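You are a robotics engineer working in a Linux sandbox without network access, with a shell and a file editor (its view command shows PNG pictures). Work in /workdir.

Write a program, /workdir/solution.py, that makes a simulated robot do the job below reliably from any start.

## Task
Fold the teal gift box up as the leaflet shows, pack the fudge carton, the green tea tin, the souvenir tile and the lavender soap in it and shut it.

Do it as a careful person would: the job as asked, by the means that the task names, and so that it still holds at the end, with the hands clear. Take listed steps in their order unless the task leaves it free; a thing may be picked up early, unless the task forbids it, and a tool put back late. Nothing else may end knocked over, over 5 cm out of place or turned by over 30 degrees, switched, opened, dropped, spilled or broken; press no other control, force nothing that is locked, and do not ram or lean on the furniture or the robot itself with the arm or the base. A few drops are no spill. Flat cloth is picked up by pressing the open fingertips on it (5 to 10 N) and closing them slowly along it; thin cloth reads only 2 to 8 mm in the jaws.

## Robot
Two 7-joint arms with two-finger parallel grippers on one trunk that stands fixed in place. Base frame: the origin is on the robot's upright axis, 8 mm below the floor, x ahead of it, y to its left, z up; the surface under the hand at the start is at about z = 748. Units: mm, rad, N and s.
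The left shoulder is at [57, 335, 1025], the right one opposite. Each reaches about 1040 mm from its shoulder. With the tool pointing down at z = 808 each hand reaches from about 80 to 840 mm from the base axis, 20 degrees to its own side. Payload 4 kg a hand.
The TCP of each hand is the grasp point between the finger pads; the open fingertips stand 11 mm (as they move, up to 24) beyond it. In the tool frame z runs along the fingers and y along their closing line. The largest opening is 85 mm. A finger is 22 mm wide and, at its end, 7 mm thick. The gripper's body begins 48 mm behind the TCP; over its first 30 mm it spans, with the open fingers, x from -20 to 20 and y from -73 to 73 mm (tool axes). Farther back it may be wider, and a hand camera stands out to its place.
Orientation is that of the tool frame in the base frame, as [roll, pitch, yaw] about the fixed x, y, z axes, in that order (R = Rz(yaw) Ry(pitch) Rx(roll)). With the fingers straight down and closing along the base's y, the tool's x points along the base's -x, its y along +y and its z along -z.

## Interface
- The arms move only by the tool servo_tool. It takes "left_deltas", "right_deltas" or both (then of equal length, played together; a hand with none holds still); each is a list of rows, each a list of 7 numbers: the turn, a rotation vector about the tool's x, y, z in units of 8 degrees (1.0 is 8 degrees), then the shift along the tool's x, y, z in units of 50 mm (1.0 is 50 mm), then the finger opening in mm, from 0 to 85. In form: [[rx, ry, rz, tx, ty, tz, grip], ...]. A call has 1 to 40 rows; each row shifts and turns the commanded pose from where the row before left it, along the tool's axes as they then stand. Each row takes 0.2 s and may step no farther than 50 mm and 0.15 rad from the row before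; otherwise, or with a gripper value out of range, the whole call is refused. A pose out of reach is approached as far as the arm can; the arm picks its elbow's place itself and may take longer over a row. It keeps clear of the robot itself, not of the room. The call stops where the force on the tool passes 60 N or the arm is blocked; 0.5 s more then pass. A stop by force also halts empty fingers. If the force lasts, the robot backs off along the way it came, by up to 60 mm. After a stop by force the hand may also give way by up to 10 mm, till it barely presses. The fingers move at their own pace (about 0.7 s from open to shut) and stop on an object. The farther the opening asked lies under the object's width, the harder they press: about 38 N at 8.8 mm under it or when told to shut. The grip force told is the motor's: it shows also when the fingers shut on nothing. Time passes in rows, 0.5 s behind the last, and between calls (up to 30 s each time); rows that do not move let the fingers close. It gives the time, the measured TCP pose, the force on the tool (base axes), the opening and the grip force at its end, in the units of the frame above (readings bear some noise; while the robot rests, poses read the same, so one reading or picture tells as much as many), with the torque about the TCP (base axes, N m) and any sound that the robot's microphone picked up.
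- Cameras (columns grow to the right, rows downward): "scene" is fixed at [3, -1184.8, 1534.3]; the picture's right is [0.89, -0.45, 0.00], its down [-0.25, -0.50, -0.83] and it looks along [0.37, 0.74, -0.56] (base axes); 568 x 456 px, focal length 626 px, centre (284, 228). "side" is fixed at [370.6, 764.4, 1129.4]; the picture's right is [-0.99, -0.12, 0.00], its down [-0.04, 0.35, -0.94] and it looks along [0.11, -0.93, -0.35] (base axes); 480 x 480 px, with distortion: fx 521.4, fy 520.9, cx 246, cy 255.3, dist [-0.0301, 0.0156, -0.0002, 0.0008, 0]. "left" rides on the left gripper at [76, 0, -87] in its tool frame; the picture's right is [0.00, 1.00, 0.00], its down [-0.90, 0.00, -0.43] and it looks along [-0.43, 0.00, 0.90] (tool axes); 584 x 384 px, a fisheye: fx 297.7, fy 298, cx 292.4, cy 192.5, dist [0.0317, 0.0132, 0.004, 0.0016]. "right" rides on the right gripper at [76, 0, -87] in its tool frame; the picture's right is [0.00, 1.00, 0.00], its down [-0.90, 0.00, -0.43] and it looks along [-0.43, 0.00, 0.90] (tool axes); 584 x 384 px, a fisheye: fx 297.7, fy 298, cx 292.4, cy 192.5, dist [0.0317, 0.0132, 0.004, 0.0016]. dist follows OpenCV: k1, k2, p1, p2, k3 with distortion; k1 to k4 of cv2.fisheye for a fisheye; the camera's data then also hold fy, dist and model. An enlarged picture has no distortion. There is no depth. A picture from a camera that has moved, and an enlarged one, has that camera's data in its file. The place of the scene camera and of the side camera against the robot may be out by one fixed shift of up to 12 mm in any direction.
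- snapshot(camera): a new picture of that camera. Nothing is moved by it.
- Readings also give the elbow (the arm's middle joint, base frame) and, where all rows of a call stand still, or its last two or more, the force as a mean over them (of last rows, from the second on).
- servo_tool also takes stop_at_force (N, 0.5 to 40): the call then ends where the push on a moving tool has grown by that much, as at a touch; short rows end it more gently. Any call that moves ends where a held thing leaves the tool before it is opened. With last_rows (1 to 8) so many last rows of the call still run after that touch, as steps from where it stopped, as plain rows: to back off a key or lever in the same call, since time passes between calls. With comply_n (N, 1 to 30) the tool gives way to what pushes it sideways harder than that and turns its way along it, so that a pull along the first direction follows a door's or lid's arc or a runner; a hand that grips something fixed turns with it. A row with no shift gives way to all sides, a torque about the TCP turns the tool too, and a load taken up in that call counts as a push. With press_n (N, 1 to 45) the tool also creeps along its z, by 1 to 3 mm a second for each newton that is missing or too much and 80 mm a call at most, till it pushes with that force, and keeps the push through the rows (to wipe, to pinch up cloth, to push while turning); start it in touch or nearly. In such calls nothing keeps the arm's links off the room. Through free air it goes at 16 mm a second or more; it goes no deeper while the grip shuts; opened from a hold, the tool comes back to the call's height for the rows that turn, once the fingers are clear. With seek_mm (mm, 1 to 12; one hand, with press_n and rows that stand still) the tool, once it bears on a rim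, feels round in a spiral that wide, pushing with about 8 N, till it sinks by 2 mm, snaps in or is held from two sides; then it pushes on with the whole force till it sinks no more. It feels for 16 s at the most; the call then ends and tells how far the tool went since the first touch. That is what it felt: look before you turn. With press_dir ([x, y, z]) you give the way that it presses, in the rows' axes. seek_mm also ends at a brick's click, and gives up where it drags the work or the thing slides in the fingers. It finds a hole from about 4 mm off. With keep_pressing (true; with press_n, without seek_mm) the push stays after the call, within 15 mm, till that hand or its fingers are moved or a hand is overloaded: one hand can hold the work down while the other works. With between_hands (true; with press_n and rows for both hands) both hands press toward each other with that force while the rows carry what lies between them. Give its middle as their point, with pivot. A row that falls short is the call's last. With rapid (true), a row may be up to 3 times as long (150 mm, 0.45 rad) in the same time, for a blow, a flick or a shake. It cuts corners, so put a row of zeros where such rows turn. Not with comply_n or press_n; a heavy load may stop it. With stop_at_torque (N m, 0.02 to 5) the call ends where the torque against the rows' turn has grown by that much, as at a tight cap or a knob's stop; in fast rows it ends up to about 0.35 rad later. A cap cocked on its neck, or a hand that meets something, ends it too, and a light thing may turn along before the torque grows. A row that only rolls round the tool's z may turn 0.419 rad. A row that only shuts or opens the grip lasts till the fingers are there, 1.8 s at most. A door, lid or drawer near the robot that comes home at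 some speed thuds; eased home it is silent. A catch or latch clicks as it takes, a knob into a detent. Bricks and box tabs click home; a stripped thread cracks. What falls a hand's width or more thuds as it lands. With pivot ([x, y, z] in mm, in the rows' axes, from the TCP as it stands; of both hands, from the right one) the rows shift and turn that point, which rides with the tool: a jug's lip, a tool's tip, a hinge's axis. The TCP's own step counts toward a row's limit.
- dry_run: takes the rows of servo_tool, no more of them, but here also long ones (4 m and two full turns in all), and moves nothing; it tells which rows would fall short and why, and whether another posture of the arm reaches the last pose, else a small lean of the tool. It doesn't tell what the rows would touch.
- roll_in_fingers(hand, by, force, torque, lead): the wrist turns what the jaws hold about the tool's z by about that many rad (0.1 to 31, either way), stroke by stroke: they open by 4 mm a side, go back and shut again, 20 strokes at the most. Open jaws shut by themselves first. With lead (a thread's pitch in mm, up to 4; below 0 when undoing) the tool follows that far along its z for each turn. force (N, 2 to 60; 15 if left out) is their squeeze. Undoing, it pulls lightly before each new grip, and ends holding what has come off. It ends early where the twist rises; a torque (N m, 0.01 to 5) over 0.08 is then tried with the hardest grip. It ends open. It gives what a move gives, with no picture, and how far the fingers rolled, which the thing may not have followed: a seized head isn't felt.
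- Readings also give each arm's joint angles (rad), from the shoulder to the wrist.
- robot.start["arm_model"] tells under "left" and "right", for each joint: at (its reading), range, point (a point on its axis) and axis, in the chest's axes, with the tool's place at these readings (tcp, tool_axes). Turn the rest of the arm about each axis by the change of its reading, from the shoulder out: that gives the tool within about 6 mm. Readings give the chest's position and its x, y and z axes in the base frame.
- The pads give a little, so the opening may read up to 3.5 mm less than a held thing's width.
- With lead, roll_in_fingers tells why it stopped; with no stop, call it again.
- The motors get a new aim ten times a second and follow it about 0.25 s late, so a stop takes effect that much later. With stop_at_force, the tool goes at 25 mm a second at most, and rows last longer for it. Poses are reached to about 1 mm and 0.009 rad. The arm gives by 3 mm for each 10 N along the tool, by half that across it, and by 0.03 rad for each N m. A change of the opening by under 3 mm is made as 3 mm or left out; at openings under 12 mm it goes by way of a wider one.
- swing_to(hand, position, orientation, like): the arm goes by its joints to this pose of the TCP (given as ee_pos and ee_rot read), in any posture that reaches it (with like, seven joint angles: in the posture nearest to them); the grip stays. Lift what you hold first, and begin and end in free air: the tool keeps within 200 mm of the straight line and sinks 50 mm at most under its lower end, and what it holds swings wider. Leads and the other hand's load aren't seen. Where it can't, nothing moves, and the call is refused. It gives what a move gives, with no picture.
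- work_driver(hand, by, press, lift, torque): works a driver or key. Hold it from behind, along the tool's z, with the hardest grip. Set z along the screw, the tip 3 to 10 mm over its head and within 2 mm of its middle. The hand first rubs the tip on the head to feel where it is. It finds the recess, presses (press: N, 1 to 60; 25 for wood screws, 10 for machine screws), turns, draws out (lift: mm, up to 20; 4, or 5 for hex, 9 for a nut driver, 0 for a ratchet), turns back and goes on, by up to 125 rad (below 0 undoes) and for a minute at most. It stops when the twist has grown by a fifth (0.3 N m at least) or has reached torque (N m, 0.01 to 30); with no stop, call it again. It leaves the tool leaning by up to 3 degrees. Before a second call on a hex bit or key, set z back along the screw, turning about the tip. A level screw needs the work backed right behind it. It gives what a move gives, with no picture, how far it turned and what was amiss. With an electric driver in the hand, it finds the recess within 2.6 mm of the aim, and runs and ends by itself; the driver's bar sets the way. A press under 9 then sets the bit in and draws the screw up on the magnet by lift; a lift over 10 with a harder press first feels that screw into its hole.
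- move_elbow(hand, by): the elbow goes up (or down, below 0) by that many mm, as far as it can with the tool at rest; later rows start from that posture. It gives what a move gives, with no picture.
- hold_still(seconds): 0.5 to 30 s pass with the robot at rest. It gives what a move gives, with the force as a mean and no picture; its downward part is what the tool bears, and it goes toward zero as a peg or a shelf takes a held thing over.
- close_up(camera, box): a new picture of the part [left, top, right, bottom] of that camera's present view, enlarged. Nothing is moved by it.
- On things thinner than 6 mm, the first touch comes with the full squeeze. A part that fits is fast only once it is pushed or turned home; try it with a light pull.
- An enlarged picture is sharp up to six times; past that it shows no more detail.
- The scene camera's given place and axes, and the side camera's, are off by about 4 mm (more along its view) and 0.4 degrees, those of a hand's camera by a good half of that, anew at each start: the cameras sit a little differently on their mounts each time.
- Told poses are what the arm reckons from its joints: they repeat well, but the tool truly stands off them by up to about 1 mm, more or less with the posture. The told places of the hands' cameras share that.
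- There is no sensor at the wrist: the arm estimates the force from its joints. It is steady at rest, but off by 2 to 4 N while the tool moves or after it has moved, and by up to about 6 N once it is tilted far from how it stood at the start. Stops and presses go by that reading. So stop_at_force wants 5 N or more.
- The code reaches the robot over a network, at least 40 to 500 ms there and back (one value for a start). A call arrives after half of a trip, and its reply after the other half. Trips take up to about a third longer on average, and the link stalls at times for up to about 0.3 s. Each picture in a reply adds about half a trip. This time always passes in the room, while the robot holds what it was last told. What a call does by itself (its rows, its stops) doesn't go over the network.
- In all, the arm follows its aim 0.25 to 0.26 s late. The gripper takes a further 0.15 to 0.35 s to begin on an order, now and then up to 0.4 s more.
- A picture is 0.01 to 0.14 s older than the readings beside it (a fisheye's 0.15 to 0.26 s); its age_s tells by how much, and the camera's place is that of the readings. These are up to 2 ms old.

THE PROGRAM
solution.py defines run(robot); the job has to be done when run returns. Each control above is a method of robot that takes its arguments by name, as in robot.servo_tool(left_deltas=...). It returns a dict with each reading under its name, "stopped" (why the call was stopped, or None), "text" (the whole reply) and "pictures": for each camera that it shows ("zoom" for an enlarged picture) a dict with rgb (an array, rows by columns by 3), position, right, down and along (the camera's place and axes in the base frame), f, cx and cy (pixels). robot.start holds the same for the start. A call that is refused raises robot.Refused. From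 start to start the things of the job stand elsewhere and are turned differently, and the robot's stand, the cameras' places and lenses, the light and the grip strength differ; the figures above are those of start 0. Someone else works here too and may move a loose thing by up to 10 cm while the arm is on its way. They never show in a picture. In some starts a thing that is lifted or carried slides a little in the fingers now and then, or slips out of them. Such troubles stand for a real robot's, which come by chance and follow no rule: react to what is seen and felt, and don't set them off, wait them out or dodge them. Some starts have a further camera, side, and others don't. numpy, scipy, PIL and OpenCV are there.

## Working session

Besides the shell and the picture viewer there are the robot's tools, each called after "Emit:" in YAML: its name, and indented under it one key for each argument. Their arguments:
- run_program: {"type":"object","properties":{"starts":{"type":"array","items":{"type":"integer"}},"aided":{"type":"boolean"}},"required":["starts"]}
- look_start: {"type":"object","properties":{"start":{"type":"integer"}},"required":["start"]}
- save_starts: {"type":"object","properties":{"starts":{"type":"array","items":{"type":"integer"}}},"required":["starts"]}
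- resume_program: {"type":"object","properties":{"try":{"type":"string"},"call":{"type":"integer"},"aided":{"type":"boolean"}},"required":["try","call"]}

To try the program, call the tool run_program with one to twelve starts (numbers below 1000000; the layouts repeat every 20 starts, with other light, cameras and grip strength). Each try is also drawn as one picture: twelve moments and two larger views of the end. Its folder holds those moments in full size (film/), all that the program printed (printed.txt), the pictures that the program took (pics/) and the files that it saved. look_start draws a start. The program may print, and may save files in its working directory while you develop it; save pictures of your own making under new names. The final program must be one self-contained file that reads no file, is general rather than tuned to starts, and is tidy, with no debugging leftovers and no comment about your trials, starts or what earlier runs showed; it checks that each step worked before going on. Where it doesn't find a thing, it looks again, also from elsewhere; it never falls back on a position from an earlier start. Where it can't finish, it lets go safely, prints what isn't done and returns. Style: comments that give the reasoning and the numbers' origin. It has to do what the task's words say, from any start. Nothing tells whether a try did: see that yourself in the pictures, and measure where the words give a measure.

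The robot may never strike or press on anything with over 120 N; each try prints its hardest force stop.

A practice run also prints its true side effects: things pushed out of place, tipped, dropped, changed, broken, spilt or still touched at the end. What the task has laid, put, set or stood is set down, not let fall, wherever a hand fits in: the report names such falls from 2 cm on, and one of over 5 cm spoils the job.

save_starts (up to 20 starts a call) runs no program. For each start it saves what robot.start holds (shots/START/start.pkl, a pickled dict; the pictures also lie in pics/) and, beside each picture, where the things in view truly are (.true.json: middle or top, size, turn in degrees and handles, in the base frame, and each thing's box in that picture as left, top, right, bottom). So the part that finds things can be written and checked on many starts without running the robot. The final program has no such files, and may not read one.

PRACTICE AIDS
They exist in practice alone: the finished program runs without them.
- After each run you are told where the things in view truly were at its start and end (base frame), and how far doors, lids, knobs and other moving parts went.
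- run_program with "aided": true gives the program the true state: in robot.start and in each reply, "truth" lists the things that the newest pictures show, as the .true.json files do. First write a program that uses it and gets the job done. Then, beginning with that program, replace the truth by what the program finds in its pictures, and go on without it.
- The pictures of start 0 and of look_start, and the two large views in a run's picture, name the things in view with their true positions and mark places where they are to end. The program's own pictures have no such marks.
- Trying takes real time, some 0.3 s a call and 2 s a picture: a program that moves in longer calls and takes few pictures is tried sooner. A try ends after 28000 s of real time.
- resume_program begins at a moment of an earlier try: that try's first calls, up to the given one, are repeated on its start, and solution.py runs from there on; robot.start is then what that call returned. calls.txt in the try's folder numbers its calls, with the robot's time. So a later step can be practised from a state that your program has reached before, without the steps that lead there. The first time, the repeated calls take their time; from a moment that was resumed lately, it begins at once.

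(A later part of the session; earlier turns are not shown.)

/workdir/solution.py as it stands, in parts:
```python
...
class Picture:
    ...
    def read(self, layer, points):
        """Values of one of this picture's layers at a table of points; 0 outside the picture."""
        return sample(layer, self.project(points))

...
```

```bash
cd /workdir && sed -n 520,960p solution.py
```

```text
        Gift("green tea tin", (52, 52, 21), tin_print, 15, (-31, -33), 0.65, lambda r, g, b: (g > r) & (g > b + 5)),
        Gift("souvenir tile", (50, 50, 16), tile_print, 90, (32, 49), 0.3, lambda r, g, b: b > 0.9 * r),
        Gift("lavender soap", (70, 44, 20), soap_print, 180, (-35, 34), 0.2, lambda r, g, b: (r > g) & (b > g + 15)),
    ]


# ---------------------------------------------------------------------------------------------------- the arms

Pose = collections.namedtuple("Pose", "position axes grip")
FINGER_SIDE = np.array([-11.0, 0, 0])    # a finger is 22 mm wide; this is its side away from the camera
SHOULDER = {hand: np.array([57.0, 335 * SIDE[hand], 1025]) for hand in HANDS}
WRIST = 333    # from the fingertips to the wrist, by the arm model
REACH = (270, 712)    # from the shoulder to the wrist, some 20 mm inside what the elbow's stops allow


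class Dropped(Exception):
    """What a hand carried has left its fingers."""


def tip_length(opening):
    """How far the fingertips stand beyond the TCP: 24 mm shut and 11 mm open, on links of 57 mm."""
    return np.sqrt(57.15 ** 2 - (opening / 2 - 5.3) ** 2) - 32.9


def attitude(camera, towards=0.0, lean=0.0):
    """Tool axes with the fingers down and the camera on the side of one bearing, leaning towards another."""
    return rotation(np.array([-sin(towards), cos(towards), 0]) * lean) @ rotation(UP * camera) * (1, -1, -1)


def tips_at(point, axes, opening):
    return Pose(np.asarray(point, float) - axes[:, 2] * tip_length(opening), axes, opening)


def within_reach(hand, pose):
    """The pose leaned about its fingertips, if need be, till the wrist is 8 mm inside the elbow's stops."""
    tips, axes = pose.position + pose.axes[:, 2] * tip_length(pose.grip), pose.axes
    for _ in range(6):
        arm = tips - axes[:, 2] * (WRIST - tip_length(0) + tip_length(pose.grip)) - SHOULDER[hand]
        length = np.linalg.norm(arm)
        excess = length - np.clip(length, 252, 727)
        axes = rotation(np.cross(axes[:, 2], arm / length) * np.degrees(excess / WRIST)) @ axes
    return tips_at(tips, axes, pose.grip)


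def nearer_hand(point):
    return "left" if point[1] > 0 else "right"


def bearing(vector):
    return np.degrees(np.arctan2(vector[1], vector[0]))


def twist_and_lean(hand, axes):
    """An attitude as three numbers that can be blended without winding the last joint through its end stop."""
    lean = np.cross(-UP, axes[:, 2])
    size = np.linalg.norm(lean)
    lean *= np.degrees(np.arctan2(size, -axes[2, 2])) / max(size, 1e-12)
    middle = -45 * SIDE[hand]    # the forearm points about this way; the stop lies opposite
    return np.array([lean[0], lean[1], middle + wrap(bearing(rotation(-lean) @ axes[:, 0]) - middle)])


def blend(hand, start, end, count):
    """count poses from just after start to end."""
    attitudes = np.linspace(twist_and_lean(hand, start.axes), twist_and_lean(hand, end.axes), count + 1)
    return [Pose(position, rotation((x, y, 0)) @ attitude(twist), end.grip)
            for position, (x, y, twist) in zip(np.linspace(start.position, end.position, count + 1), attitudes)][1:]


def row(start, end):
    turn = np.degrees(Rotation.from_matrix(start.axes.T @ end.axes).as_rotvec())
    return [*(turn / 8).tolist(), *((end.position - start.position) @ start.axes / 50).tolist(), float(end.grip)]


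class Arms:
    """Moves by poses. The arms are springy (some 1.5 N a mm), so a push is given by aiming beyond the contact."""

    def __init__(self, robot):
        self.robot, self.reading = robot, robot.start
        self.aim = {hand: self.pose(hand)._replace(grip=85) for hand in HANDS}
        self.mounts = collections.defaultdict(lambda: np.zeros(6))

    def pose(self, hand):
        axes = Rotation.from_euler("xyz", self.reading[f"{hand}_ee_rot"]).as_matrix()
        return Pose(np.array(self.reading[f"{hand}_ee_pos"], float), axes, self.reading[f"{hand}_width"])

    def tips(self, hand):
        pose = self.pose(hand)
        return pose.position + pose.axes[:, 2] * tip_length(pose.grip)

    def give(self, hand):
        """How far the hand is held off its aim."""
        return self.pose(hand).position - self.aim[hand].position

    def picture(self, camera):
        return Picture(self.robot.snapshot(camera=camera)["pictures"][camera], self.mounts[camera])

    def wait(self, seconds):
        self.reading = self.robot.hold_still(seconds=seconds)

    def swing(self, hand, pose, like):
        angles = Rotation.from_matrix(pose.axes).as_euler("xyz").tolist()
        self.reading = self.robot.swing_to(hand=hand, position=pose.position.tolist(), orientation=angles, like=like)
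        self.aim[hand] = pose._replace(grip=self.aim[hand].grip)

    def move(self, paths, step=40.0, turn=8.0, rest=0, holding=lambda: True, **options):
        """Takes each hand through its poses, by at most step mm and turn degrees a row, then rests for some rows."""
        tracks = {hand: [self.aim[hand]] for hand in paths}
        for index in range(max(map(len, paths.values()))):
            ends = {hand: within_reach(hand, path[min(index, len(path) - 1)]) for hand, path in paths.items()}
            count = 1
            for hand, end in ends.items():
                poses = tracks[hand][-1:] + blend(hand, tracks[hand][-1], end, 8)
                rows = 8 * np.array([row(*pair) for pair in zip(poses, poses[1:])])
                count = max(count, np.linalg.norm(rows[:, :3], axis=1).max() * 8 / turn,
                            np.linalg.norm(rows[0, 3:6]) * 50 / step)
            for hand, end in ends.items():
                tracks[hand] += blend(hand, tracks[hand][-1], end, int(np.ceil(count - 1e-3)))
        tracks = {hand: track[1:] + track[-1:] * rest for hand, track in tracks.items()}
        while all(tracks.values()):
            deltas = {f"{hand}_deltas": [row(*pair) for pair in zip([self.aim[hand]] + track, track[:40])]
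                      for hand, track in tracks.items()}
            self.reading = self.robot.servo_tool(**deltas, **options)
            stopped = self.reading["stopped"]
            if not stopped:
                self.aim.update({hand: track[:40][-1] for hand, track in tracks.items()})
                tracks = {hand: track[40:] for hand, track in tracks.items()}
                continue
            found = re.search(r"row (\d+)", stopped)
            done = int(found.group(1)) if found else 40
            tracks = {hand: tracks.get(hand, [self.aim[hand]]) for hand in HANDS}
            tracks = {hand: track[:done][-1:] + track[done:] for hand, track in tracks.items()}
            # After a stop, both hands aim at where they are.
            self.aim = {hand: self.pose(hand)._replace(grip=track[0].grip) for hand, track in tracks.items()}
            if "as was asked" in stopped:
                return
            if "left the tool" not in stopped:
                raise Failed(f"an arm was stopped: {stopped}")
            if not holding():
                raise Dropped
            # The robot also stops when card that merely lay against both fingers comes off them. Both hands then
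            # take up their push again and go on.
            length = max(map(len, tracks.values()))
            tracks = {hand: blend(hand, self.aim[hand], track[0], 3) + (track + track[-1:] * length)[1:length]
                      for hand, track in tracks.items()}

    def travel(self, paths, rest=1, **options):
        """A move through free air, which has to arrive. Where it ends corrects the aim, which the rows only add up."""
        self.move(paths, rest=rest, **options)
        for hand in paths:
            if np.linalg.norm(self.give(hand)) > 16:
                raise Failed(f"the {hand} hand did not get where it was sent")
            if rest:
                self.aim[hand] = self.aim[hand]._replace(position=self.aim[hand].position + 0.6 * self.give(hand))

    def set_grip(self, hand, opening):
        """Opens or shuts the fingers where they are, and gives the opening that they reach."""
        self.move({hand: [self.aim[hand]._replace(grip=opening)]}, rest=1)
        return self.pose(hand).grip

    def holds_card(self, hand):
        return 1.5 < self.pose(hand).grip < 8    # the card is 3 mm thick, and reads more across a crease

    def raised(self, hand, height, grip=None):
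        """The pose straight above the hand with its TCP no lower than height."""
        aim = self.aim[hand]
        position = np.maximum(self.pose(hand).position, (-np.inf, -np.inf, height))
        return Pose(position, aim.axes, aim.grip if grip is None else grip)


# ---------------------------------------------------------------------------------------------------- the table

# Room round the blank, in the box frame: what it sweeps when slid, and where fingers come down when it is folded.
SLIDING_ROOM = symmetric([(103, -220), (160, -155), (160, 155), (148, 295), (85, 365)])
FOLDING_ROOM = symmetric([(110, -255), (168, -160), (192, -30), (192, 30), (168, 160), (155, 300), (95, 375)])
BLANK_MIDDLE = np.array([0.0, 75, 0])


def part_way(start, end, share):
    """The blank on its way between two places, turning about its middle."""
    turn = wrap(end.state["heading"] - start.state["heading"])
    moved = start.varied({"heading": start.state["heading"] + share * turn})
    middle = (1 - share) * start.to_world(BLANK_MIDDLE) + share * end.to_world(BLANK_MIDDLE)
    x, y, _ = middle - moved.axes @ BLANK_MIDDLE
    return moved.varied({"x": x, "y": y})


def in_the_way(points, start, end, margin=0):
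    """Whether any of these points lies in the room needed to slide the blank from start to end and fold it there."""
    rooms = [(end, FOLDING_ROOM)] + [(part_way(start, end, share), SLIDING_ROOM) for share in (0, 0.35, 0.7)]
    return any(cv2.pointPolygonTest(np.float32(room), (float(x), float(y)), True) > -margin
               for box, room in rooms for x, y, _ in box.to_box(points))


class Table:
    """A map of the table top: what was seen as wood, or holds the blank or a gift. The rest is floor or obstacle."""

    CELL, CORNER = 5, np.array([100, -800])

    def __init__(self, pictures, blank, gifts):
        xs, ys = (np.arange(low, high, self.CELL) for low, high in zip(self.CORNER, (1000, 800)))
        self.points = grid(xs, ys, blank.state["z"])
        free = np.uint8(np.max([picture.read(picture.wood, self.points) for picture in pictures], 0) > 0.9)
        for outline in blank.outlines():
            cv2.fillPoly(free, [self.cells(outline)[:, ::-1].copy()], 1)
        for gift in gifts:
            free[gift.gap(self.points) < 15] = 1
        free = cv2.medianBlur(free, 5)
        self.inset = self.measure_inset(pictures)
        self.room = np.clip(self.inset, 0, cv2.distanceTransform(free, cv2.DIST_L2, 5) * self.CELL)
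        # What is not table beyond the blank's line is the leaflet on its stand, or the wall; both stand high.
        low = free | np.uint8(self.points[..., 0] < 560)
        self.headroom = cv2.distanceTransform(low, cv2.DIST_L2, 5) * self.CELL

    def measure_inset(self, pictures):
        """How far each point lies inside the table's near edge and its ends.

        In a warm light the floor passes for wood, but the edges still show as long, straight steps in colour.
        """
        warmth = np.max([picture.read(picture.warmth, self.points) for picture in pictures], 0)
        slopes = np.stack(np.gradient(cv2.GaussianBlur(warmth, (0, 0), 1)), -1)

        def edge(inward, farthest):
            """The length of the longest step up across this bearing, and how far beyond it each point lies."""
            normal = (cos(inward), sin(inward))
            beyond = self.points[..., :2] @ normal
            steps = np.clip(slopes @ normal / 0.04, -1, 1) * self.CELL    # wood is some 0.15 warmer than the floor
            lengths, lines = np.histogram(beyond, np.arange(-1000, farthest, self.CELL), weights=steps)
            return lengths.max(), beyond - lines[lengths.argmax()] - self.CELL / 2

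        skew = max(np.arange(-20, 20.1, 0.5), key=lambda each: edge(each, 560)[0])
        edges = [edge(skew, 560), edge(skew + 90, -420), edge(skew - 90, -420)]
        return np.min([inset for length, inset in edges if length > 200], 0, initial=1000)

    def cells(self, points):
        cells = np.round((np.asarray(points)[..., :2] - self.CORNER) / self.CELL)
        return np.int32(np.clip(cells, 0, np.array(self.points.shape[:2]) - 1))

    def lack(self, layer, points, wanted):
        """By how much, in all, points have less than the wanted room."""
        cells = self.cells(points)
        return float(np.maximum(wanted - layer[cells[..., 0], cells[..., 1]], 0).sum())

    def work_place(self, blank, gifts):
        """Where to fold: square to the robot, on the table, clear of the leaflet, with few gifts to move first."""
        hand = HANDS[blank.mirrored]
        side = SIDE[hand]
        candidates = []
        for x, y, skew in itertools.product(range(410, 551, 10), range(-30, 131, 10), range(-12, 13, 4)):
            place = blank.varied({"x": x, "y": side * y, "heading": skew - 90 * side})
            # Both arms have most to spare 480 mm out; the farther out, the nearer to the folding arm it has to be.
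            cost = ((x - 480) / 35) ** 2 + ((y - 65 - 0.7 * (x - 480)) / 30) ** 2 + (skew / 5) ** 2
            cost += self.lack(self.room, place.to_world(grid((-90, 90), (-87, 87, 300), 0)), 20)
            cost += self.lack(self.headroom, place.to_world(grid([-165], (-110, -40, 40, 110), 0)), 40) / 3
            cost += self.lack(self.headroom, place.to_world(grid([-135], (200, 290), 0)), 50) / 3
            half_way = part_way(blank, place, 0.5)
            cost += self.lack(self.headroom, half_way.to_world(grid([-140], (-140, 70, 280), 0)), 15) / 3
            # The folding arm's wrist is farthest out, and nearest in, at the lid's wings.
            far, near = np.linalg.norm(place.to_world([(-250, -145, 420), (240, -110, 445)]) - SHOULDER[hand], axis=1)
            cost += (max(far - REACH[1], 0) + max(REACH[0] + 20 - near, 0)) / 2
            # The finger that lifts the near side must not catch on the table's edge.
            rim = self.inset[tuple(self.cells(place.to_world(grid((138, 168), [0], 0))).T)] > 0
            candidates.append((cost + 4 * (rim.any() and not rim.all()), place))
        best = sorted(candidates, key=lambda candidate: candidate[0])[:150]
        return min(best, key=lambda each: each[0] + 2 * sum(in_the_way(g.corners(), blank, each[1]) for g in gifts))[1]

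    def spare_place(self, gift, hand, others, start, end):
        """The nearest free spot for a gift, in easy reach and out of the blank's way from start to end."""
        spots = self.points[::3, ::3].reshape(-1, 3)
        for spot in spots[np.argsort(np.linalg.norm(spots - gift.place, axis=1))]:
            if (280 < np.linalg.norm((spot - SHOULDER[hand])[:2]) < 660 and spot[1] * SIDE[hand] > 120
                    and not self.lack(self.room, spot, 60) and not self.lack(self.headroom, spot, 100)
                    and all(other.gap(spot) > 80 for other in others) and not in_the_way([spot], start, end, 60)):
                return spot
        raise Failed(f"there is no free place to set the {gift.name} aside")


# ---------------------------------------------------------------------------------------------------- the job

CAMERA = np.array([76.0, 0, -98])    # a hand's camera, from the middle of its open fingertips
ELBOW_UP = [-0.1, 0.35, -0.4, 1.5, 0.15, 1.3, 2.1]    # from this posture the wrist can turn through all that is asked
LOW, HIGH = 32, 72    # gifts may slip, so they are carried just above each other, and only at the end above the walls
SQUEEZE = 4    # so far under a gift's width, the grip is firm and still light enough for the carton
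FRONT_VIEW = (0, -190, -90, 270, 0)
# Places of the left hand and bearings of its camera that, with their mirror images, show all the table within reach.
TABLE_VIEWS = [(470, 270, -140), (500, 240, 0), (600, 470, -140), (560, 270, -60), (520, 370, -120)]


class Job:
    def __init__(self, robot):
        self.arms = Arms(robot)
        self.gifts = list_gifts()
        self.box = self.table = self.work_place = None
        self.laden = None    # the hand that holds a gift
        self.front, self.back = HANDS    # the hand at the box's front wall and the hand at its lid

    def steps(self):
        return [
            ("finding the blank and the gifts", self.survey),
            ("laying the blank ready", self.lay_ready),
            ("folding up the sides", self.fold_sides),
            ("folding in the front ears", self.fold_front_ears),
            ("folding up the front wall", self.fold_front_wall),
            ("rolling the inner wall in", self.lock_inner_wall),
            ("folding in the back ears", self.fold_back_ears),
            ("folding up the back wall and the lid's wings and flap", self.fold_lid),
            ("packing the gifts", self.pack),
            ("shutting the lid", self.shut),
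        ]

    def at(self, point, axes, opening=0.0, offset=np.zeros(3), grip=None):
        """The pose that has the fingertips' middle, or the tool point offset from it, at a point of the box frame."""
        turned = self.box.axes @ axes * (1, -1 if self.box.mirrored else 1, 1)
        pose = tips_at(self.box.to_world(point - axes @ offset), turned, opening)
        return pose if grip is None else pose._replace(grip=grip)

    def viewpoint(self, x, y, camera, height=270, tilt=15):
        """The pose with the camera over a point of the box frame; tilted, it sees some way past that point."""
        return self.at((x, y, height), attitude(camera, camera + 180, tilt), 85, CAMERA)

    def look(self, hand, view, panels=None):
        """Finds the box anew, from higher up if need be, with these panels, each given with its possible angles."""
        pose = self.viewpoint(*view)
        for rise in (0, 50, 100):
            self.arms.travel({hand: [pose._replace(position=pose.position + UP * rise)]}, rest=2)
            picture = self.arms.picture(hand)
            box = self.box
            for name, angles in (panels or {}).items():
                box = likeliest(box, [picture], [{name: angle} for angle in angles])
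            spreads = {**PLACE, **dict.fromkeys(panels or (), 5)}
            fits = [fit_box(each, [picture], spreads) for each in (box, follow_box(box, [picture]))]
            # That the box has been moved is believed only where it clearly fits better so.
            box, matched = fits[fits[1][1] > 1.2 * fits[0][1] + 5]
            if matched >= 25:
                self.box = box
                return picture
        raise Failed("the box is not to be seen")

    # ------------------------------------------------------------------------------------------ getting ready

    def survey(self):
        """Looks over the table from both hands, turned two ways, and from more places if something is missing."""
        arms, table = self.arms, 745.0
        earlier = [Picture(arms.robot.start["pictures"][hand], arms.mounts[hand]) for hand in HANDS]
        pictures = []
        for count, (x, y, camera) in enumerate(TABLE_VIEWS):
            poses = {hand: tips_at((x, y * side, table + 290), attitude(camera * side), 85)
                     for hand, side in SIDE.items()}
            if count == 0:
                for hand in sorted(HANDS, key=lambda each: abs(arms.pose(each).position[1])):
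                    with contextlib.suppress(arms.robot.Refused):
                        arms.swing(hand, poses[hand], ELBOW_UP)
            arms.travel({hand: [pose] for hand, pose in poses.items()}, rest=2)
            pictures += [arms.picture(hand) for hand in HANDS]
            blank = find_blank(pictures, table) if count else None
            if blank is None:
                continue
            self.box, _ = fit_box(blank, pictures, {**PLACE, "z": 15}, mounts=[arms.mounts[hand] for hand in HANDS])
            if all([gift.place is not None or self.spot(gift, earlier + pictures) for gift in self.gifts]):
                self.table = Table(earlier + pictures, self.box, self.gifts)
                self.work_place = self.table.work_place(self.box, self.gifts)
                self.front, self.back = HANDS[::-1] if self.box.mirrored else HANDS
                return
        missing = [gift.name for gift in self.gifts if gift.place is None] if self.box else ["blank"]
        raise Failed("not found: the " + ", the ".join(missing))

    def spot(self, gift, pictures):
        """Searches all that these pictures show well for a gift."""
        results = []
        for picture in reversed(pictures):
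            ahead = picture.position + picture.axes[:, 2] * 150
            results.append(gift.search(picture, (*ahead[:2], self.box.state["z"]), 380))
            if results[-1][0] > 0.8:
                break
        score, place, turn = max(results, key=lambda result: result[0])
        if score > SEEN:
            gift.place, gift.turn = place, turn
        return score > SEEN

    @repeated("the blank does not slide")
    def lay_ready(self):
        """Sets aside gifts that are in the way and slides the blank to the work place."""
        for gift in self.gifts:
            if in_the_way(gift.corners(), self.box, self.work_place):
                self.set_aside(gift)
        self.measure_blank()
        self.slide()
        self.measure_blank(calibrate=True)
        return self.box.distance(self.work_place) < 18

    def measure_blank(self, calibrate=False):
        """Seen from two opposite sides, the blank also tells how the cameras sit on the hands."""
        arms = self.arms
        views = [((20, -110, 0), (20, 240, 0))] * calibrate + [((-20, -70, 180), (-20, 200, 180))]
        pictures = []
        for front, back in views:
            arms.travel({self.front: [self.viewpoint(*front)], self.back: [self.viewpoint(*back)]}, rest=2)
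            pictures += [arms.picture(hand) for hand in HANDS]
        blank = find_blank(pictures[-2:], self.box.state["z"]) or follow_box(self.box, pictures)
        self.box, matched = fit_box(blank, pictures, PLACE, mounts=[arms.mounts[hand] for hand in HANDS] * calibrate)
        if matched < 60:
            raise Failed("the blank is not to be seen")

    def slide(self):
        """Takes the blank between two fingers, set in inside corners across from each other, and slides it."""
        arms, hands, start, end = self.arms, (self.front, self.back), self.box, self.work_place

        def corners(sx, gap, z):
            return np.array([(sx * (100 + gap), -150 - gap, z), (-sx * (93 + gap), 311.5 + gap, z)])

        def trouble(sx):
            wrists = np.array([box.to_world(corners(sx, 0, WRIST)) for box in (start, end)])
            reaches = np.linalg.norm(wrists - [SHOULDER[hand] for hand in hands], axis=-1)
            overhang = self.table.lack(self.table.inset, start.to_world(corners(sx, 5, 0)), 10)
            return np.abs(reaches - np.mean(REACH)).max() + 20 * overhang

        def fingers(gap, z):
            points = corners(min((-1, 1), key=trouble), gap, z)
            return {hand: [self.at(point, attitude(180))] for hand, point in zip(hands, points)}

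        arms.travel(fingers(5, 60), rest=0)
        arms.travel(fingers(5, 14))
        # Aimed 7 mm too deep, the fingertips surely land on the table, and so measure its height.
        arms.move(fingers(5, -7), step=4, rest=2)
        heights = [arms.tips(hand)[2] for hand in hands if arms.give(hand)[2] > 1.5]
        if not heights:
            raise Failed("the table is not at the height that the cameras gave")
        level = -0.7 if len(heights) == 2 else 1    # a finger beside the table must not catch on its edge
        paths = {hand: [] for hand in hands}
        for share, gap in [(0, 5), (0, 3), (0, 1), *((share, -2) for share in np.linspace(0, 1, 6)), (1, -2), (1, 5)]:
            self.box = part_way(start, end, share).varied({"z": np.mean(heights)})
            for hand, poses in fingers(gap, level).items():
                paths[hand] += poses
        arms.move(paths, step=10, rest=1)
        arms.move(fingers(5, 40), step=15)

    # ------------------------------------------------------------------------------------------ the tray

    @repeated("the base cannot be held down")
    def hold_base(self, x, y, lean, depth, view):
        """The back hand presses the base down with some 30 N, leaning away from the front hand, which looks on."""
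        axes, expected = attitude(-90, 90, lean), self.box
```

```bash
cd /workdir && sed -n 960,1290p solution.py
```

```text
        axes, expected = attitude(-90, 90, lean), self.box
        self.arms.travel({self.front: [self.viewpoint(*view)]}, rest=0)
        self.arms.travel({self.back: [self.at((x, y, z), axes, 40) for z in (40, 18)]}, rest=0)
        self.arms.move({self.back: [self.at((x, y, -depth), axes, 40)]}, step=4)
        self.look(self.front, view)
        if self.box.distance(expected) < 25 and self.arms.give(self.back)[2] > 8:
            return True
        self.release_base()
        if not any(self.box.state[name] for name in PANELS):
            self.lay_ready()
        return False

    def release_base(self):
        self.arms.move({self.back: [self.arms.raised(self.back, self.box.state["z"] + 55, 50)]}, step=10)

    def fold_sides(self):
        for sx in (-1, 1):
            name = f"{END[sx]} side"
            for push in (19, 22, 25, 28, 28):    # the smoother the fingers, the harder they have to push
                self.fold_side(sx, push)
                if self.box.state[name] > 85:    # leaning out more, it would lift its ear against the inner wall
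                    break
            if self.box.state[name] < 80:
                raise Failed(f"the {name} does not stay up")
            # Folded over so far, a side bends its ears outward a little against the flat walls.
            self.box.state.update({name: 88, f"{END[sx]} front ear": -15, f"{END[sx]} back ear": -15})

    def fold_side(self, sx, push):
        name, view = f"{END[sx]} side", (25 * sx, -120, 90 - 90 * sx)
        self.hold_base(-25 * sx, 35, 36, 8, view)
        if self.box.state[name] < 60:
            self.pry_side(sx, push)
            self.look(self.front, view, {name: [20]})
        self.overfold_side(sx)
        self.look(self.front, view, {name: [88, *range(0, 71, 10)]})
        self.release_base()

    def side_finger(self, sx, out, z):
        """The side of the shut fingertips, out mm outside a side's crease."""
        return self.at((sx * (HALF_X + out), 0, z), attitude(90 - 90 * sx), offset=FINGER_SIDE)

    def braced(self, held, sx, by):
        """The holding hand's aim, shifted against a push. Drawn towards the robot, the arm would also ease off."""
        return held._replace(position=held.position + self.box.axes @ (sx * by, 0, -0.45 * max(sx * by, 0)))

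    def pry_side(self, sx, push):
        """No finger fits under the flat card: it pushes on the cut edge with 20 N or more and lifts it by friction.

        The holding hand leans against that push, which is more than the table's friction bears.
        """
        arms, held = self.arms, self.arms.aim[self.back]
        finger = functools.partial(self.side_finger, sx)

        def edge(z):
            return finger(np.sqrt(WALL ** 2 - z ** 2) - push, z)

        arms.travel({self.front: [finger(63, 70), finger(63, 10)]}, rest=0)
        arms.move({self.front: [finger(61, -1.5), finger(WALL, -2), edge(-3)],
                   self.back: [held, held, self.braced(held, sx, 0.7 * push)]}, step=4)
        arms.move({self.front: [edge(z) for z in (3, 8, 13, 19)]}, step=2)
        arms.move({self.front: [edge(27), edge(35)]}, step=4)
        arms.move({self.front: [finger(46, 38), finger(64, 30)], self.back: [held]}, step=10)

    def overfold_side(self, sx):
        """The pried side stands some 20 degrees up: the finger gets under its edge and folds it right over."""
        arms, held = self.arms, self.arms.aim[self.back]
        finger = functools.partial(self.side_finger, sx)

        def face(angle):
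            # Past 145 degrees the ears would be bent for good. Pushing away from the robot the arm yields less.
            return finger(42 * cos(angle) - sin(angle) + 8.5 * (sx > 0), CARD / 2 + 42 * sin(angle) + cos(angle))

        rise = [finger(*point) for point in ((64, 5), (47, 5), (42, 16), (35, 24), (22, 32), (0, 35))]
        arms.move({self.front: rise + [face(110), face(130)], self.back: [held, self.braced(held, sx, 3)]}, step=7)
        arms.move({self.front: [face(145), face(159)]}, step=4)
        arms.wait(8)
        arms.move({self.front: [face(140), face(115), finger(10, 42), finger(20, 80)], self.back: [held]}, step=14)

    @repeated("an ear does not stay folded")
    def fold_ear(self, hand, sx, sy):
        """Sweeps the shut fingers round an ear's upright crease, from outside the side to inside the box."""
        name = f"{END[sx]} {'back' if sy > 0 else 'front'} ear"
        axes = attitude(180, 90, 15 if sy > 0 else 0)    # at the back it leans away from the holding hand

        def finger(angle, z=26):
            along = np.array([-sx * sin(angle), sy * cos(angle), 0])
            across = np.array([sx * cos(angle), sy * sin(angle), 0])
            thickness = np.abs(across) @ (11, 12, 0) + CARD / 2
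            return self.at((sx * HALF_X, sy * 83.3, z) + 42 * along + thickness * across, axes)

        self.arms.travel({hand: [finger(-55, 90), finger(-55)]}, rest=0)
        self.arms.move({hand: [finger(angle) for angle in np.linspace(-55, 150, 15)]}, step=16)
        self.arms.wait(6)
        self.arms.move({hand: [finger(130), finger(105), finger(80), finger(70), finger(70, 80)]}, step=20)
        if sy < 0:
            self.straighten_side(sx)
        picture = self.look(hand, (0, 125 * sy, 180), {name: (85, -15)})
        self.box.state[name] = ear_angle(self.box, picture, name)
        return self.box.state[name] > 70

    def straighten_side(self, sx):
        """Folding an ear leans its side out by a few degrees, enough to jam the inner wall: push it back."""
        def finger(x, z):
            return self.at((sx * x, -60, z), attitude(180))

        self.arms.move({self.front: [finger(130, 80), finger(125, 35), finger(112, 35)]})
        self.arms.move({self.front: [finger(100, 35)]}, step=4)
        self.arms.move({self.front: [finger(120, 35), finger(120, 90)]}, step=20)

    def fold_front_ears(self):
        self.hold_base(0, 55, 42, 3, (0, -125, 180))
        for sx in (1, -1):
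            self.fold_ear(self.front, sx, -1)

    def fold_front_wall(self):
        """Lifts the inner wall's edge as a side's, bends it over, then takes it and draws the front wall up by it."""
        arms, hand = self.arms, self.front

        def finger(out, z):
            return self.at((0, -HALF_Y - out, z), attitude(-90), offset=FINGER_SIDE)

        def pinch(wall, opening, along=42):
            inner = 55 + 0.6 * wall
            out, z = WALL * cos(wall) + along * cos(inner), WALL * sin(wall) + along * sin(inner)
            return self.at((0, -HALF_Y - out, CARD / 2 + z), attitude(180, -90, 90 - inner), opening)

        for push in (6, 10, 14):    # beyond the flat edge, which lies 115 mm out
            self.look(hand, FRONT_VIEW)
            arms.travel({hand: [finger(125, 60), finger(125, 10)]}, rest=0)
            lift = ((121, -1.5), (115, -2), (115 - push, -3), (114 - push, 12))
            arms.move({hand: [finger(*point) for point in lift]}, step=3)
            arc = ((111 - push, 24), (103 - push / 2, 38), (93, 50), (83, 56), (72, 59), (62, 59), (54, 58))
            arms.move({hand: [finger(*point) for point in arc]}, step=5, rest=10)
            arms.move({hand: [finger(70, 72), finger(90, 80)]}, step=15)
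            arms.travel({hand: [pinch(0, 50, 85), pinch(0, 50)]}, step=25, rest=0)
            arms.set_grip(hand, 0)
            if arms.holds_card(hand):
                break
        else:
            raise Failed("the inner wall does not come up")
        arms.move({hand: [pinch(wall, 0) for wall in range(10, 91, 10)]}, step=12, rest=20)
        arms.move({hand: [pinch(wall, 0) for wall in (80, 70, 60, 50)]}, step=15)
        arms.set_grip(hand, 50)
        arms.move({hand: [pinch(50, 60, 80)]})
        self.box.state["wall top"] = 34
        self.look(hand, (0, -140, 180, 320), {"front wall": range(0, 91, 10), "wall top": range(20, 91, 10)})
        if self.box.state["front wall"] < 20:
            raise Failed("the front wall does not stay up")

    def wall_grip(self, opening, z=18, tilt=0.0, inward=0.0):
        """The fingers astride the finished front wall, which is 9.6 mm thick, with the box tilted about its foot."""
        y = 4.7 + inward
        point = (0, -88 + y * cos(tilt) - z * sin(tilt), y * sin(tilt) + z * cos(tilt))
        return self.at(point, attitude(180, -90, tilt), max(opening, 9.6), grip=opening)

    @repeated("the tabs do not go into their slots")
    def lock_inner_wall(self):
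        """One finger stands the front wall up while the other rolls the inner wall over the ears and down."""
        arms, hand = self.arms, self.front

        def astride(out, z, lean, opening, grip=None):
            outer_tip = np.array([0, -HALF_Y - out, z])
            return self.at(outer_tip + opening / 2 * np.array([0, cos(lean), sin(lean)]), attitude(180, -90, lean),
                           opening, grip=grip)

        arms.travel({hand: [astride(120, 90, 30, 60), astride(115, 28, 50, 60)]}, rest=0)
        arms.move({hand: [astride(40, 31, 50, 60)]}, step=10)
        arms.move({hand: [astride(3, 31, 50, 60), astride(3, 35, 25, 50), astride(2, 33, 0, 40)]}, step=6, turn=4)
        for z, opening in ((27, 35), (22, 30), (18, 24)):
            arms.move({hand: [astride(1.5, z, 0, opening)]}, step=2)
        # The tabs now drag on the base. Squeezed at its very foot, the inner wall rides up and they slide on.
        arms.move({hand: [astride(2.5, 19, 0, 32)]})
        arms.move({hand: [astride(2.5, 9, 0, 32)]}, step=3)
        arms.move({hand: [astride(1.5, 9, 0, 22, grip=0)]}, rest=5)
        # Rocking the hand shifts the inner pad against the outer one, which works the tabs down into their slots.
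        clicks = 0
        for _ in range(7):
            arms.move({hand: [astride(1.5, 10, 8, 14, grip=0), astride(1.5, 10, -6, 9.6, grip=0)]}, turn=3, rest=1)
            clicks += arms.reading["text"].count("click")
            if clicks >= 2:
                break
        arms.move({hand: [self.wall_grip(0, 10)]}, turn=3)
        arms.set_grip(hand, 25)
        arms.move({hand: [self.wall_grip(25, 75)]})
        self.box.state.update({"front wall": 90, "wall top": 86, "inner wall": 94})
        self.look(hand, (0, -110, 180), {"front wall": range(40, 91, 10)})
        if self.box.state["front wall"] < 78:
            return False
        # 20 N on the wall's top seats the tabs.
        arms.travel({hand: [self.wall_grip(0, 70, inward=1)]})
        arms.move({hand: [self.wall_grip(0, 49, inward=2), self.wall_grip(0, 68)]}, step=5)
        return True

    @repeated("the front wall cannot be gripped")
    def hold_front_wall(self):
        self.look(self.front, (0, -130, 180, 300))
        self.arms.travel({self.front: [self.wall_grip(45, z) for z in (90, 75, 18)]}, step=25)
        if 7 < self.arms.set_grip(self.front, 0) < 14:
            return True
        self.release_front_wall()
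        return False

    def release_front_wall(self):
        self.arms.set_grip(self.front, 35)
        self.arms.move({self.front: [self.wall_grip(35, 90)]})

    def fold_back_ears(self):
        view = (0, 125, 180)
        self.hold_front_wall()
        self.release_base()
        self.arms.travel({self.back: [self.at((0, 110, 110), attitude(-90, 90, 42), 50)]}, rest=0)
        # The pushes have made the box creep; the hand at its front wall takes it back.
        self.box.state.update({key: self.work_place.state[key] for key in PLACE})
        self.arms.move({self.front: [self.wall_grip(0, 17)], self.back: [self.viewpoint(*view)]})
        self.look(self.back, view)
        for sx in (1, -1):
            self.fold_ear(self.back, sx, 1)

    # ------------------------------------------------------------------------------------------ the lid

    def lid_grip(self, slope, opening, beyond=-16, flap=0.0):
        """The fingers along the flap, their tips beyond mm past its crease, with back wall and lid at one slope."""
        length = WALL + LID
        point = (0, HALF_Y + length * cos(slope) + beyond * cos(slope + flap),
                 CARD / 2 + length * sin(slope) + beyond * sin(slope + flap))
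        return self.at(point, attitude(180, 90, 90 - slope - flap), opening)

    def fold_lid(self):
        self.raise_lid()
        self.release_front_wall()
        for sx in (-1, 1):
            self.fold_wing(sx)
        self.hold_front_wall()
        self.fold_flap()
        self.stand_lid()
        self.release_front_wall()

    @repeated("the lid cannot be lifted")
    def raise_lid(self):
        """Tipping the box forward lifts the lid's end off the table, so that the other hand can take it."""
        arms, hand = self.arms, self.back
        arms.travel({hand: [self.at((0, 300, 150), attitude(180, 90, 40), 70), self.lid_grip(18, 70, 70)]}, rest=0)
        arms.move({self.front: [self.wall_grip(0, tilt=14)]}, turn=3.5)
        arms.move({hand: [self.lid_grip(18, 70, -8)]}, step=20)
        arms.move({self.front: [self.wall_grip(0, 15)]}, turn=3.5)
        arms.move({hand: [self.lid_grip(18, 0)]}, rest=4)
        if arms.holds_card(hand):
            arms.move({hand: [self.lid_grip(slope, 0) for slope in range(26, 91, 8)]}, step=35, turn=8.5)
            self.box.state.update({"back wall": 85, "lid": 8})
        return arms.holds_card(hand)

    @repeated("a wing does not stay folded")
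    def fold_wing(self, sx):
        """The fingers hook behind the wing's edge, draw it forward and then push it over against the lid."""
        arms, hand, name = self.arms, self.front, f"{END[sx]} wing"

        def finger(out, ahead, hook=25, lean=36.5 - 3.5 * sx, z=165):
            towards = -90 + sx * hook
            axes = attitude(towards - 90, towards, lean)
            return self.at((sx * (87 + out), HALF_Y - ahead, z), axes, offset=-sx * FINGER_SIDE)

        def face(angle):
            return finger(34 * cos(angle), 34 * sin(angle), 0, np.interp(angle, (90, 150), (42, 55)), 155)

        arms.travel({hand: [finger(40, 130, 10, 30, 150), finger(66, 40), finger(62, -14)]}, rest=0)
        arms.move({hand: [finger(36, -14), finger(34, 0), finger(30, 15), finger(18, 27, 15, 40), face(90), face(120),
                          face(145), face(165)]}, step=6)
        arms.wait(7)
        arms.move({hand: [face(145), face(120), face(90), finger(20, 45, 0, 40, 155), finger(20, 130, 0, 30, 150)]},
                  step=15)
        arms.travel({hand: [self.viewpoint(0, -190, -90, 250, -35)]}, rest=2)
        self.box.state[name] = 96
        return not sticks_out(self.box, arms.picture(hand), [{name: angle} for angle in (50, 25, 0)])

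    def fold_flap(self):
        """The hand turns the flap over while it lowers the lid, since it cannot lean forward over the other hand."""
        arms, hand = self.arms, self.back
        arms.move({hand: [self.lid_grip(slope, 0) for slope in (82, 74, 66, 58, 54)]}, step=35, turn=8.5)
        arms.set_grip(hand, 24)
        arms.move({hand: [self.lid_grip(54, 24, 14)]}, step=15)
        arms.set_grip(hand, 0)
        if not arms.holds_card(hand):
            raise Failed("the flap is not between the fingers")
        arms.move({hand: [self.lid_grip(54 - 34 * share, 0, 14, 108 * share) for share in np.linspace(0.1, 1, 10)]})
        arms.wait(5)
        arms.move({hand: [self.lid_grip(20 + 32 * share, 0, 14, 108 - 48 * share) for share in np.linspace(0.2, 1, 5)]})
        arms.set_grip(hand, 40)
        arms.move({hand: [self.lid_grip(52, 40, 75, 60)]})
        self.box.state["flap"] = 60

    @repeated("the lid does not stand open with its flap folded")
    def stand_lid(self):
        """Sets the back wall's crease, so that the lid stands open by itself."""
        def finger(slope, along=185):
            point = (0, HALF_Y + along * cos(slope) + 14 * sin(slope), CARD / 2 + along * sin(slope) - 14 * cos(slope))
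            return self.at(point, attitude(180, 90, np.interp(slope, (20, 90), (75, 45))))

        arms, hand = self.arms, self.back
        arms.travel({hand: [self.at((0, 350, 190), attitude(180, 90, 30)), finger(20, 270), finger(20)]}, rest=0)
        arms.move({hand: [finger(slope) for slope in range(30, 101, 10)]})
        arms.wait(6)
        arms.move({hand: [finger(85), finger(70), finger(55), finger(35, 230), finger(30, 310)]})
        self.box.state["lid"] = 0
        self.look(hand, (0, 200, 180, 380), {"back wall": range(10, 71, 4), "flap": (60, 0)})
        return self.box.state["back wall"] > 30 and self.box.state["flap"] > 30


    # ------------------------------------------------------------------------------------------ the gifts

    def over(self, place, axes, height, opening, grip=None):
        """The pose for a gift with its underside height above place; the fingertips end 6 mm short of that side."""
        pose = tips_at(place + UP * (height + 6), axes, opening)
        return pose if grip is None else pose._replace(grip=grip)

    def choose_grip(self, gift, hand):
        """Of the ways to take a gift, the one that best clears what is round it and suits the wrist."""
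        outward = (gift.place - SHOULDER[hand])[:2]
        # Too far from the shoulder or too near, the hand leans to keep the wrist within reach, also when lifted.
        distance = np.linalg.norm(outward)
        lean = np.degrees((distance - np.clip(distance, REACH[0], REACH[1] - 15)) / WRIST)
        options = []
        for camera in gift.turn + np.arange(0, 360, gift.grip_period):
            twist = wrap(camera - bearing(outward)) * SIDE[hand]
            if abs(twist) > 135:
                continue
            flat = attitude(camera)
            fingers = gift.place + grid((-11, 0, 11), np.array([-1, 1]) * (gift.width / 2 + 15), 0) @ flat.T
            body = gift.place + np.array([(90, 0, 0), (75, 45, 0), (75, -45, 0), (0, 65, 0), (0, -65, 0)]) @ flat.T
            x, y, _ = self.box.to_box(body).T
            cost = abs(twist + 35) / 15 + abs(lean * sin(twist)) * 2
            cost += self.table.lack(self.table.headroom, body, 30) / 2
```

```bash
cd /workdir && sed -n 1290,1520p solution.py
```

```text
            cost += self.table.lack(self.table.headroom, body, 30) / 2
            cost += sum(np.maximum(12 - other.gap(fingers), 0).sum() for other in self.gifts if other is not gift)
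            if self.box.state["back wall"]:
                cost += np.maximum(20 - np.abs(self.box.wall_gap(fingers)), 0).sum()
                cost += np.maximum(20 - rounded_rectangle(x, y - 175, 90, 90, 0), 0).sum() / 2    # the open lid
            options.append((cost, camera))
        return attitude(min(options)[1], bearing(-outward), lean)

    def take(self, gift):
        """Grips a gift, looking again from close above in case it has been moved. Gives the hand and its axes."""
        arms = self.arms
        for attempt in range(6):
            hand = nearer_hand(gift.place)
            self.make_room(hand)
            axes = self.choose_grip(gift, hand)
            heights = max(130, arms.tips(hand)[2] - gift.place[2] - 30), 130
            arms.travel({hand: [self.over(gift.place, axes, height, 85) for height in heights]}, rest=2)
            moved = gift.sight(arms.picture(hand), self.box.ground(gift.place), 130)
            if moved == LOST:
                self.search_again(gift)
                continue
            axes = self.choose_grip(gift, hand)
            low = 40 if self.box.wall_gap(gift.place) > 80 else 60    # the wide open fingers stay above the walls
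            arms.travel({hand: [self.over(gift.place, axes, height, 85) for height in (90, low)]}, rest=2)
            off = gift.sight(arms.picture(hand), self.box.ground(gift.place), 30)
            dazzled = off == LOST and attempt > 0 and moved < 5    # from higher up it was twice seen at this place
            if off > 15 and not dazzled:
                continue
            axes = self.choose_grip(gift, hand)
            above, down = (self.over(gift.place, axes, height, gift.width, gift.width + 16) for height in (low - 8, 0))
            arms.travel({hand: [above]})
            arms.move({hand: [down]}, step=5, rest=1, stop_at_force=10)
            if arms.pose(hand).position[2] < down.position[2] + 4:
                arms.set_grip(hand, gift.width - SQUEEZE)
                if self.holds(hand, gift):
                    return hand, axes
            arms.set_grip(hand, above.grip)
            arms.move({hand: [above]})
        raise Failed(f"the {gift.name} cannot be picked up")

    def holds(self, hand, gift):
        """Empty fingers shut by the whole squeeze and then press on nothing."""
        width, force = (self.arms.reading[f"{hand}_{name}"] for name in ("width", "finger_force"))
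        return abs(width - gift.width) < 0.7 * SQUEEZE and force > 2

    def search_again(self, gift):
        """Looks for a gift with both hands in turn, first round where it was and then all over the table."""
        first = nearer_hand(gift.place)
        last_seen = np.clip(gift.place[0] - 30, 380, 600), np.clip(abs(gift.place[1]), 200, 600), 0
        for (x, y, camera), hand in itertools.product((last_seen, *TABLE_VIEWS), (first, OTHER[first])):
            self.make_room(hand)
            view = tips_at((x, y * SIDE[hand], self.box.state["z"] + 300), attitude(camera * SIDE[hand]), 85)
            self.arms.travel({hand: [self.arms.raised(hand, view.position[2] - 50), view]}, rest=2)
            if self.spot(gift, [self.arms.picture(hand)]):
                return
        raise Failed(f"the {gift.name} is not to be found")

    def make_room(self, hand):
        if abs(self.arms.pose(OTHER[hand]).position[1]) < 330:
            self.stand_by(OTHER[hand])

    def stand_by(self, hand):
        """Takes a hand up and out to its own side."""
        height = self.box.state["z"] + 300
        aside = tips_at((430, 380 * SIDE[hand], height), attitude(0), 85)
        self.arms.travel({hand: [self.arms.raised(hand, height - 100), aside]}, rest=0)

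    def carry(self, gift, hand, way):
        """Carries a gift along a way of (place, axes, height) and sets it down at its end. Tells if it got there.

        It is lowered by touch, as it may have sunk in the fingers, and these open only just enough.
        """
        arms, holding = self.arms, functools.partial(self.holds, hand, gift)
        place, axes, _ = way[-1]
        gift.turn += bearing(axes[:, 1]) - bearing(arms.aim[hand].axes[:, 1])
        # The end is given twice, so that the lagging arm is there before it goes down.
        way = [*way, way[-1], (place, axes, 28), (place, axes, -1)]
        poses = [self.over(*point, gift.width, gift.width - SQUEEZE) for point in way]
        self.laden = hand
        with contextlib.suppress(Dropped):
            arms.move({hand: poses[:1]}, step=16, holding=holding)
            arms.travel({hand: poses[1:-1]}, step=28, holding=holding)
            arms.move({hand: poses[-1:]}, step=4, holding=holding, stop_at_force=9)
        arrived = holding()
        gift.place, self.laden = self.box.ground(arms.tips(hand)), None
        arms.set_grip(hand, gift.width + 7)
        arms.move({hand: [arms.raised(hand, self.box.state["z"] + 120)]}, step=25)
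        return arrived

    @repeated("the {0.name} keeps slipping", tries=4)
    def set_aside(self, gift):
        hand, axes = self.take(gift)
        others = [each for each in self.gifts if each is not gift]
        spot = self.box.ground(self.table.spare_place(gift, hand, others, self.box, self.work_place))
        return self.carry(gift, hand, [(gift.place, axes, LOW), (spot, axes, LOW)])

    @repeated("not all the gifts are to be seen in the box")
    def pack(self):
        for gift in self.unpacked():
            self.stow(gift)
        return not self.unpacked()

    def unpacked(self):
        """The gifts that a look into the box does not show there."""
        self.stand_by(self.back)
        picture = self.look(self.front, (0, -60, 180, 330))
        middle = self.box.to_world((0, 0, CARD))
        return [gift for gift in self.gifts if gift.sight(picture, middle, 70) == LOST]

    @repeated("the {0.name} keeps slipping", tries=4)
    def stow(self, gift):
        """Carries a gift into the box. Only an upright hand fits in, so a gift out of its reach is fetched first."""
        if self.choose_grip(gift, nearer_hand(gift.place))[2, 2] > -cos(2):
            self.set_aside(gift)
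        hand, axes = self.take(gift)
        berthed = attitude(self.box.state["heading"] + (180 if hand == self.back else 0))
        x, y, z = self.box.to_box(gift.place)
        drawn_in = self.box.to_world((max(x, -170), y, z))    # out from beside the leaflet, before the hand turns
        way = [(gift.place, axes, LOW), (drawn_in, axes, LOW)]
        way += [(self.box.to_world(point), berthed, LOW) for point in self.route(drawn_in, hand)]
        way += [(*way[-1][:2], HIGH), (self.box.to_world((*gift.berth, CARD)), berthed, HIGH)]
        arrived = self.carry(gift, hand, way)
        clear = self.box.state["z"] + (300 if hand == self.back else 160)    # of the open lid, or of the walls
        self.arms.travel({hand: [self.arms.raised(hand, clear)]}, rest=0)
        return arrived

    def route(self, place, hand):
        """Points of the box frame that lead a gift up to a wall: round the open lid, with table under it."""
        def trouble(sx):
            points = self.box.to_world(grid([170 * sx], (95, 200, 330), 0))
            too_far = np.linalg.norm((points[0, 0] - SHOULDER[hand])[:2]) > REACH[1] - 10
            return 1000 * too_far + self.table.lack(self.table.room, points, 40)

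        x, y, _ = self.box.to_box(place)
        if y < 95:
            beside = (np.clip(x, -100, 100), -160, 0) if y < -160 else (np.clip(x, -160, 160), y, 0)
            return [beside] * int(self.box.wall_gap(place) > 70)
        sx = min((np.sign(x), -np.sign(x)), key=trouble)
        behind = [(x, 400, 0)] * int(y < 400) + [(170 * sx, 400, 0)]
        return behind * int(y > 330 or sx * x < 110) + [(170 * sx, 95, 0)]

    # ------------------------------------------------------------------------------------------ shutting

    def shut(self):
        self.tuck_flap()
        self.press_lid()
        self.stand_by(self.front)

    def front_fingers(self, y, z, lean):
        """The sides of both half open fingertips, side by side along the front wall."""
        return self.at((0, y, z), attitude(-90, -90, lean), 60, FINGER_SIDE)

    def back_fingers(self, y, lean, z=30):
        """The open hand behind the box, its lower fingertip at (y, z) on the back wall and the upper on the lid."""
        return self.at((0, y - 42.5 * cos(lean), z + 42.5 * sin(lean)), attitude(180, 90, lean), 85)

    def lid_is_down(self, least):
        """Whether the lid is folded that far, with neither flap nor wing sticking out."""
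        self.box.state.update({"back wall": 89, "flap": 88})
        picture = self.look(self.front, FRONT_VIEW, {"lid": range(90, 39, -5)})
        astray = [{"flap": 20}, {"flap": 45}, {"far wing": 30}, {"near wing": 30}]
        return self.box.state["lid"] > least and not sticks_out(self.box, picture, astray)

    @repeated("the flap does not go into the box")
    def tuck_flap(self):
        """The back hand folds back wall and lid over between its fingers while the front hand turns the flap in."""
        arms, front, back = self.arms, self.front_fingers, self.back_fingers

        def on_flap(lid, droop):
            crease = np.array([HALF_Y - LID * cos(lid), WALL + CARD / 2 + LID * sin(lid)])
            return front(*(crease - 33 * np.array([cos(droop), sin(droop)])), 25)

        self.look(self.front, FRONT_VIEW)
        # The front hand first stands against the front wall, or the push from behind would slide the box.
        arms.travel({self.front: [front(-105, 100, 10), front(-100, 48, 35), front(-89, 45, 35)],
                     self.back: [back(390, 30, 250), back(360, 60, 80)]}, rest=0)
        arms.travel({self.back: [back(300, 60)]}, rest=0)
        arms.move({self.back: [back(130, 60)]}, step=15)
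        arms.move({self.back: [back(100, 57), back(88, 55), back(88, 42)]}, step=5, turn=3.5)
        # With the lid 25 degrees from shut, the flap's edge just clears the front wall; at 14 it is behind it.
        arms.travel({self.front: [front(-125, 50, 35), front(-125, 125, 25), on_flap(25, 0)]}, rest=0)
        arms.move({self.front: [on_flap(25, droop) for droop in (30, 50, 70, 90)]}, step=6)
        arms.move({self.front: [on_flap(13.7, 90)], self.back: [back(88, 31)]}, step=5)
        arms.move({self.back: [back(88, 24)]}, turn=2.3)
        arms.move({self.front: [front(-100, 66, 25), front(-100, 110, 20)]})
        if self.lid_is_down(78):
            return True
        arms.move({self.back: [back(88, 50), back(130, 60), back(300, 60, 80)]}, step=15)
        self.box.state.update({"back wall": 50, "lid": 40, "flap": 60})
        return False

    @repeated("the lid does not stay shut")
    def press_lid(self):
        """Holds the lid flush till its crease has set; the flap and wings then keep it shut."""
        arms, front, back = self.arms, self.front_fingers, self.back_fingers
        arms.travel({self.front: [front(-55, 110, 10)]})
        arms.move({self.front: [front(-55, 59, 10)]}, step=6)
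        arms.move({self.back: [back(130, 24, 80), back(200, 24, 150)]})
        self.stand_by(self.back)
        arms.wait(4)
        arms.move({self.front: [front(-55, 90, 10)]}, step=15)
        return self.lid_is_down(83)

    def let_go(self):
        """Lowers a gift that is still held till it stands, opens both hands and lifts them clear."""
        arms = self.arms
        for hand in HANDS:
            with contextlib.suppress(Failed, arms.robot.Refused):
                if hand == self.laden:
                    lowered = arms.aim[hand]._replace(position=arms.pose(hand).position - UP * (HIGH + 5))
                    arms.move({hand: [lowered]}, step=5, stop_at_force=9)
                arms.set_grip(hand, min(arms.pose(hand).grip + 12, 85))
                arms.move({hand: [arms.raised(hand, arms.pose(hand).position[2] + 80)]}, step=15)


def run(robot):
    job = Job(robot)
    steps = job.steps()
    for index, (_, step) in enumerate(steps):
        try:
            step()
        except (Failed, robot.Refused) as reason:
            print(f"Stopped, because {reason}. Not done: " + "; ".join(name for name, _ in steps[index:]) + ".")
            job.let_go()
            return
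    print("The box is folded, packed and shut.")
```

```bash
cd /workdir && cat build.sh && tail -c 200 src/e_job.py | cat -A | tail -4; head -3 src/f_pack.py | cat -A
```

```text
#!/bin/bash
# ./build.sh        -> final program ;  ./build.sh N -> with dev wrapper, runs steps 0..N
cd /workdir; cat src/*.py > solution.py
[ -n "$1" ] && { cat dev/tail.py; echo "LAST = $1"; } >> solution.py
python3 -m py_compile solution.py
elf.box.state["lid"] = 0$
        self.look(hand, (0, 200, 180, 380), {"back wall": range(10, 71, 4), "flap": (60, 0)})$
        return self.box.state["back wall"] > 30 and self.box.state["flap"] > 30$
$
$
    # ------------------------------------------------------------------------------------------ the gifts$
$
```

```bash
cd /workdir && python3 - <<'E'
s=open('src/e_job.py').read().rstrip('\n')+'\n'
open('src/e_job.py','w').write(s)
E
./build.sh; grep -n "truth\|pickle\|open(" solution.py; python3 -m pyflakes solution.py 2>&1 | head
```

```text
python3.13: No module named pyflakes
```

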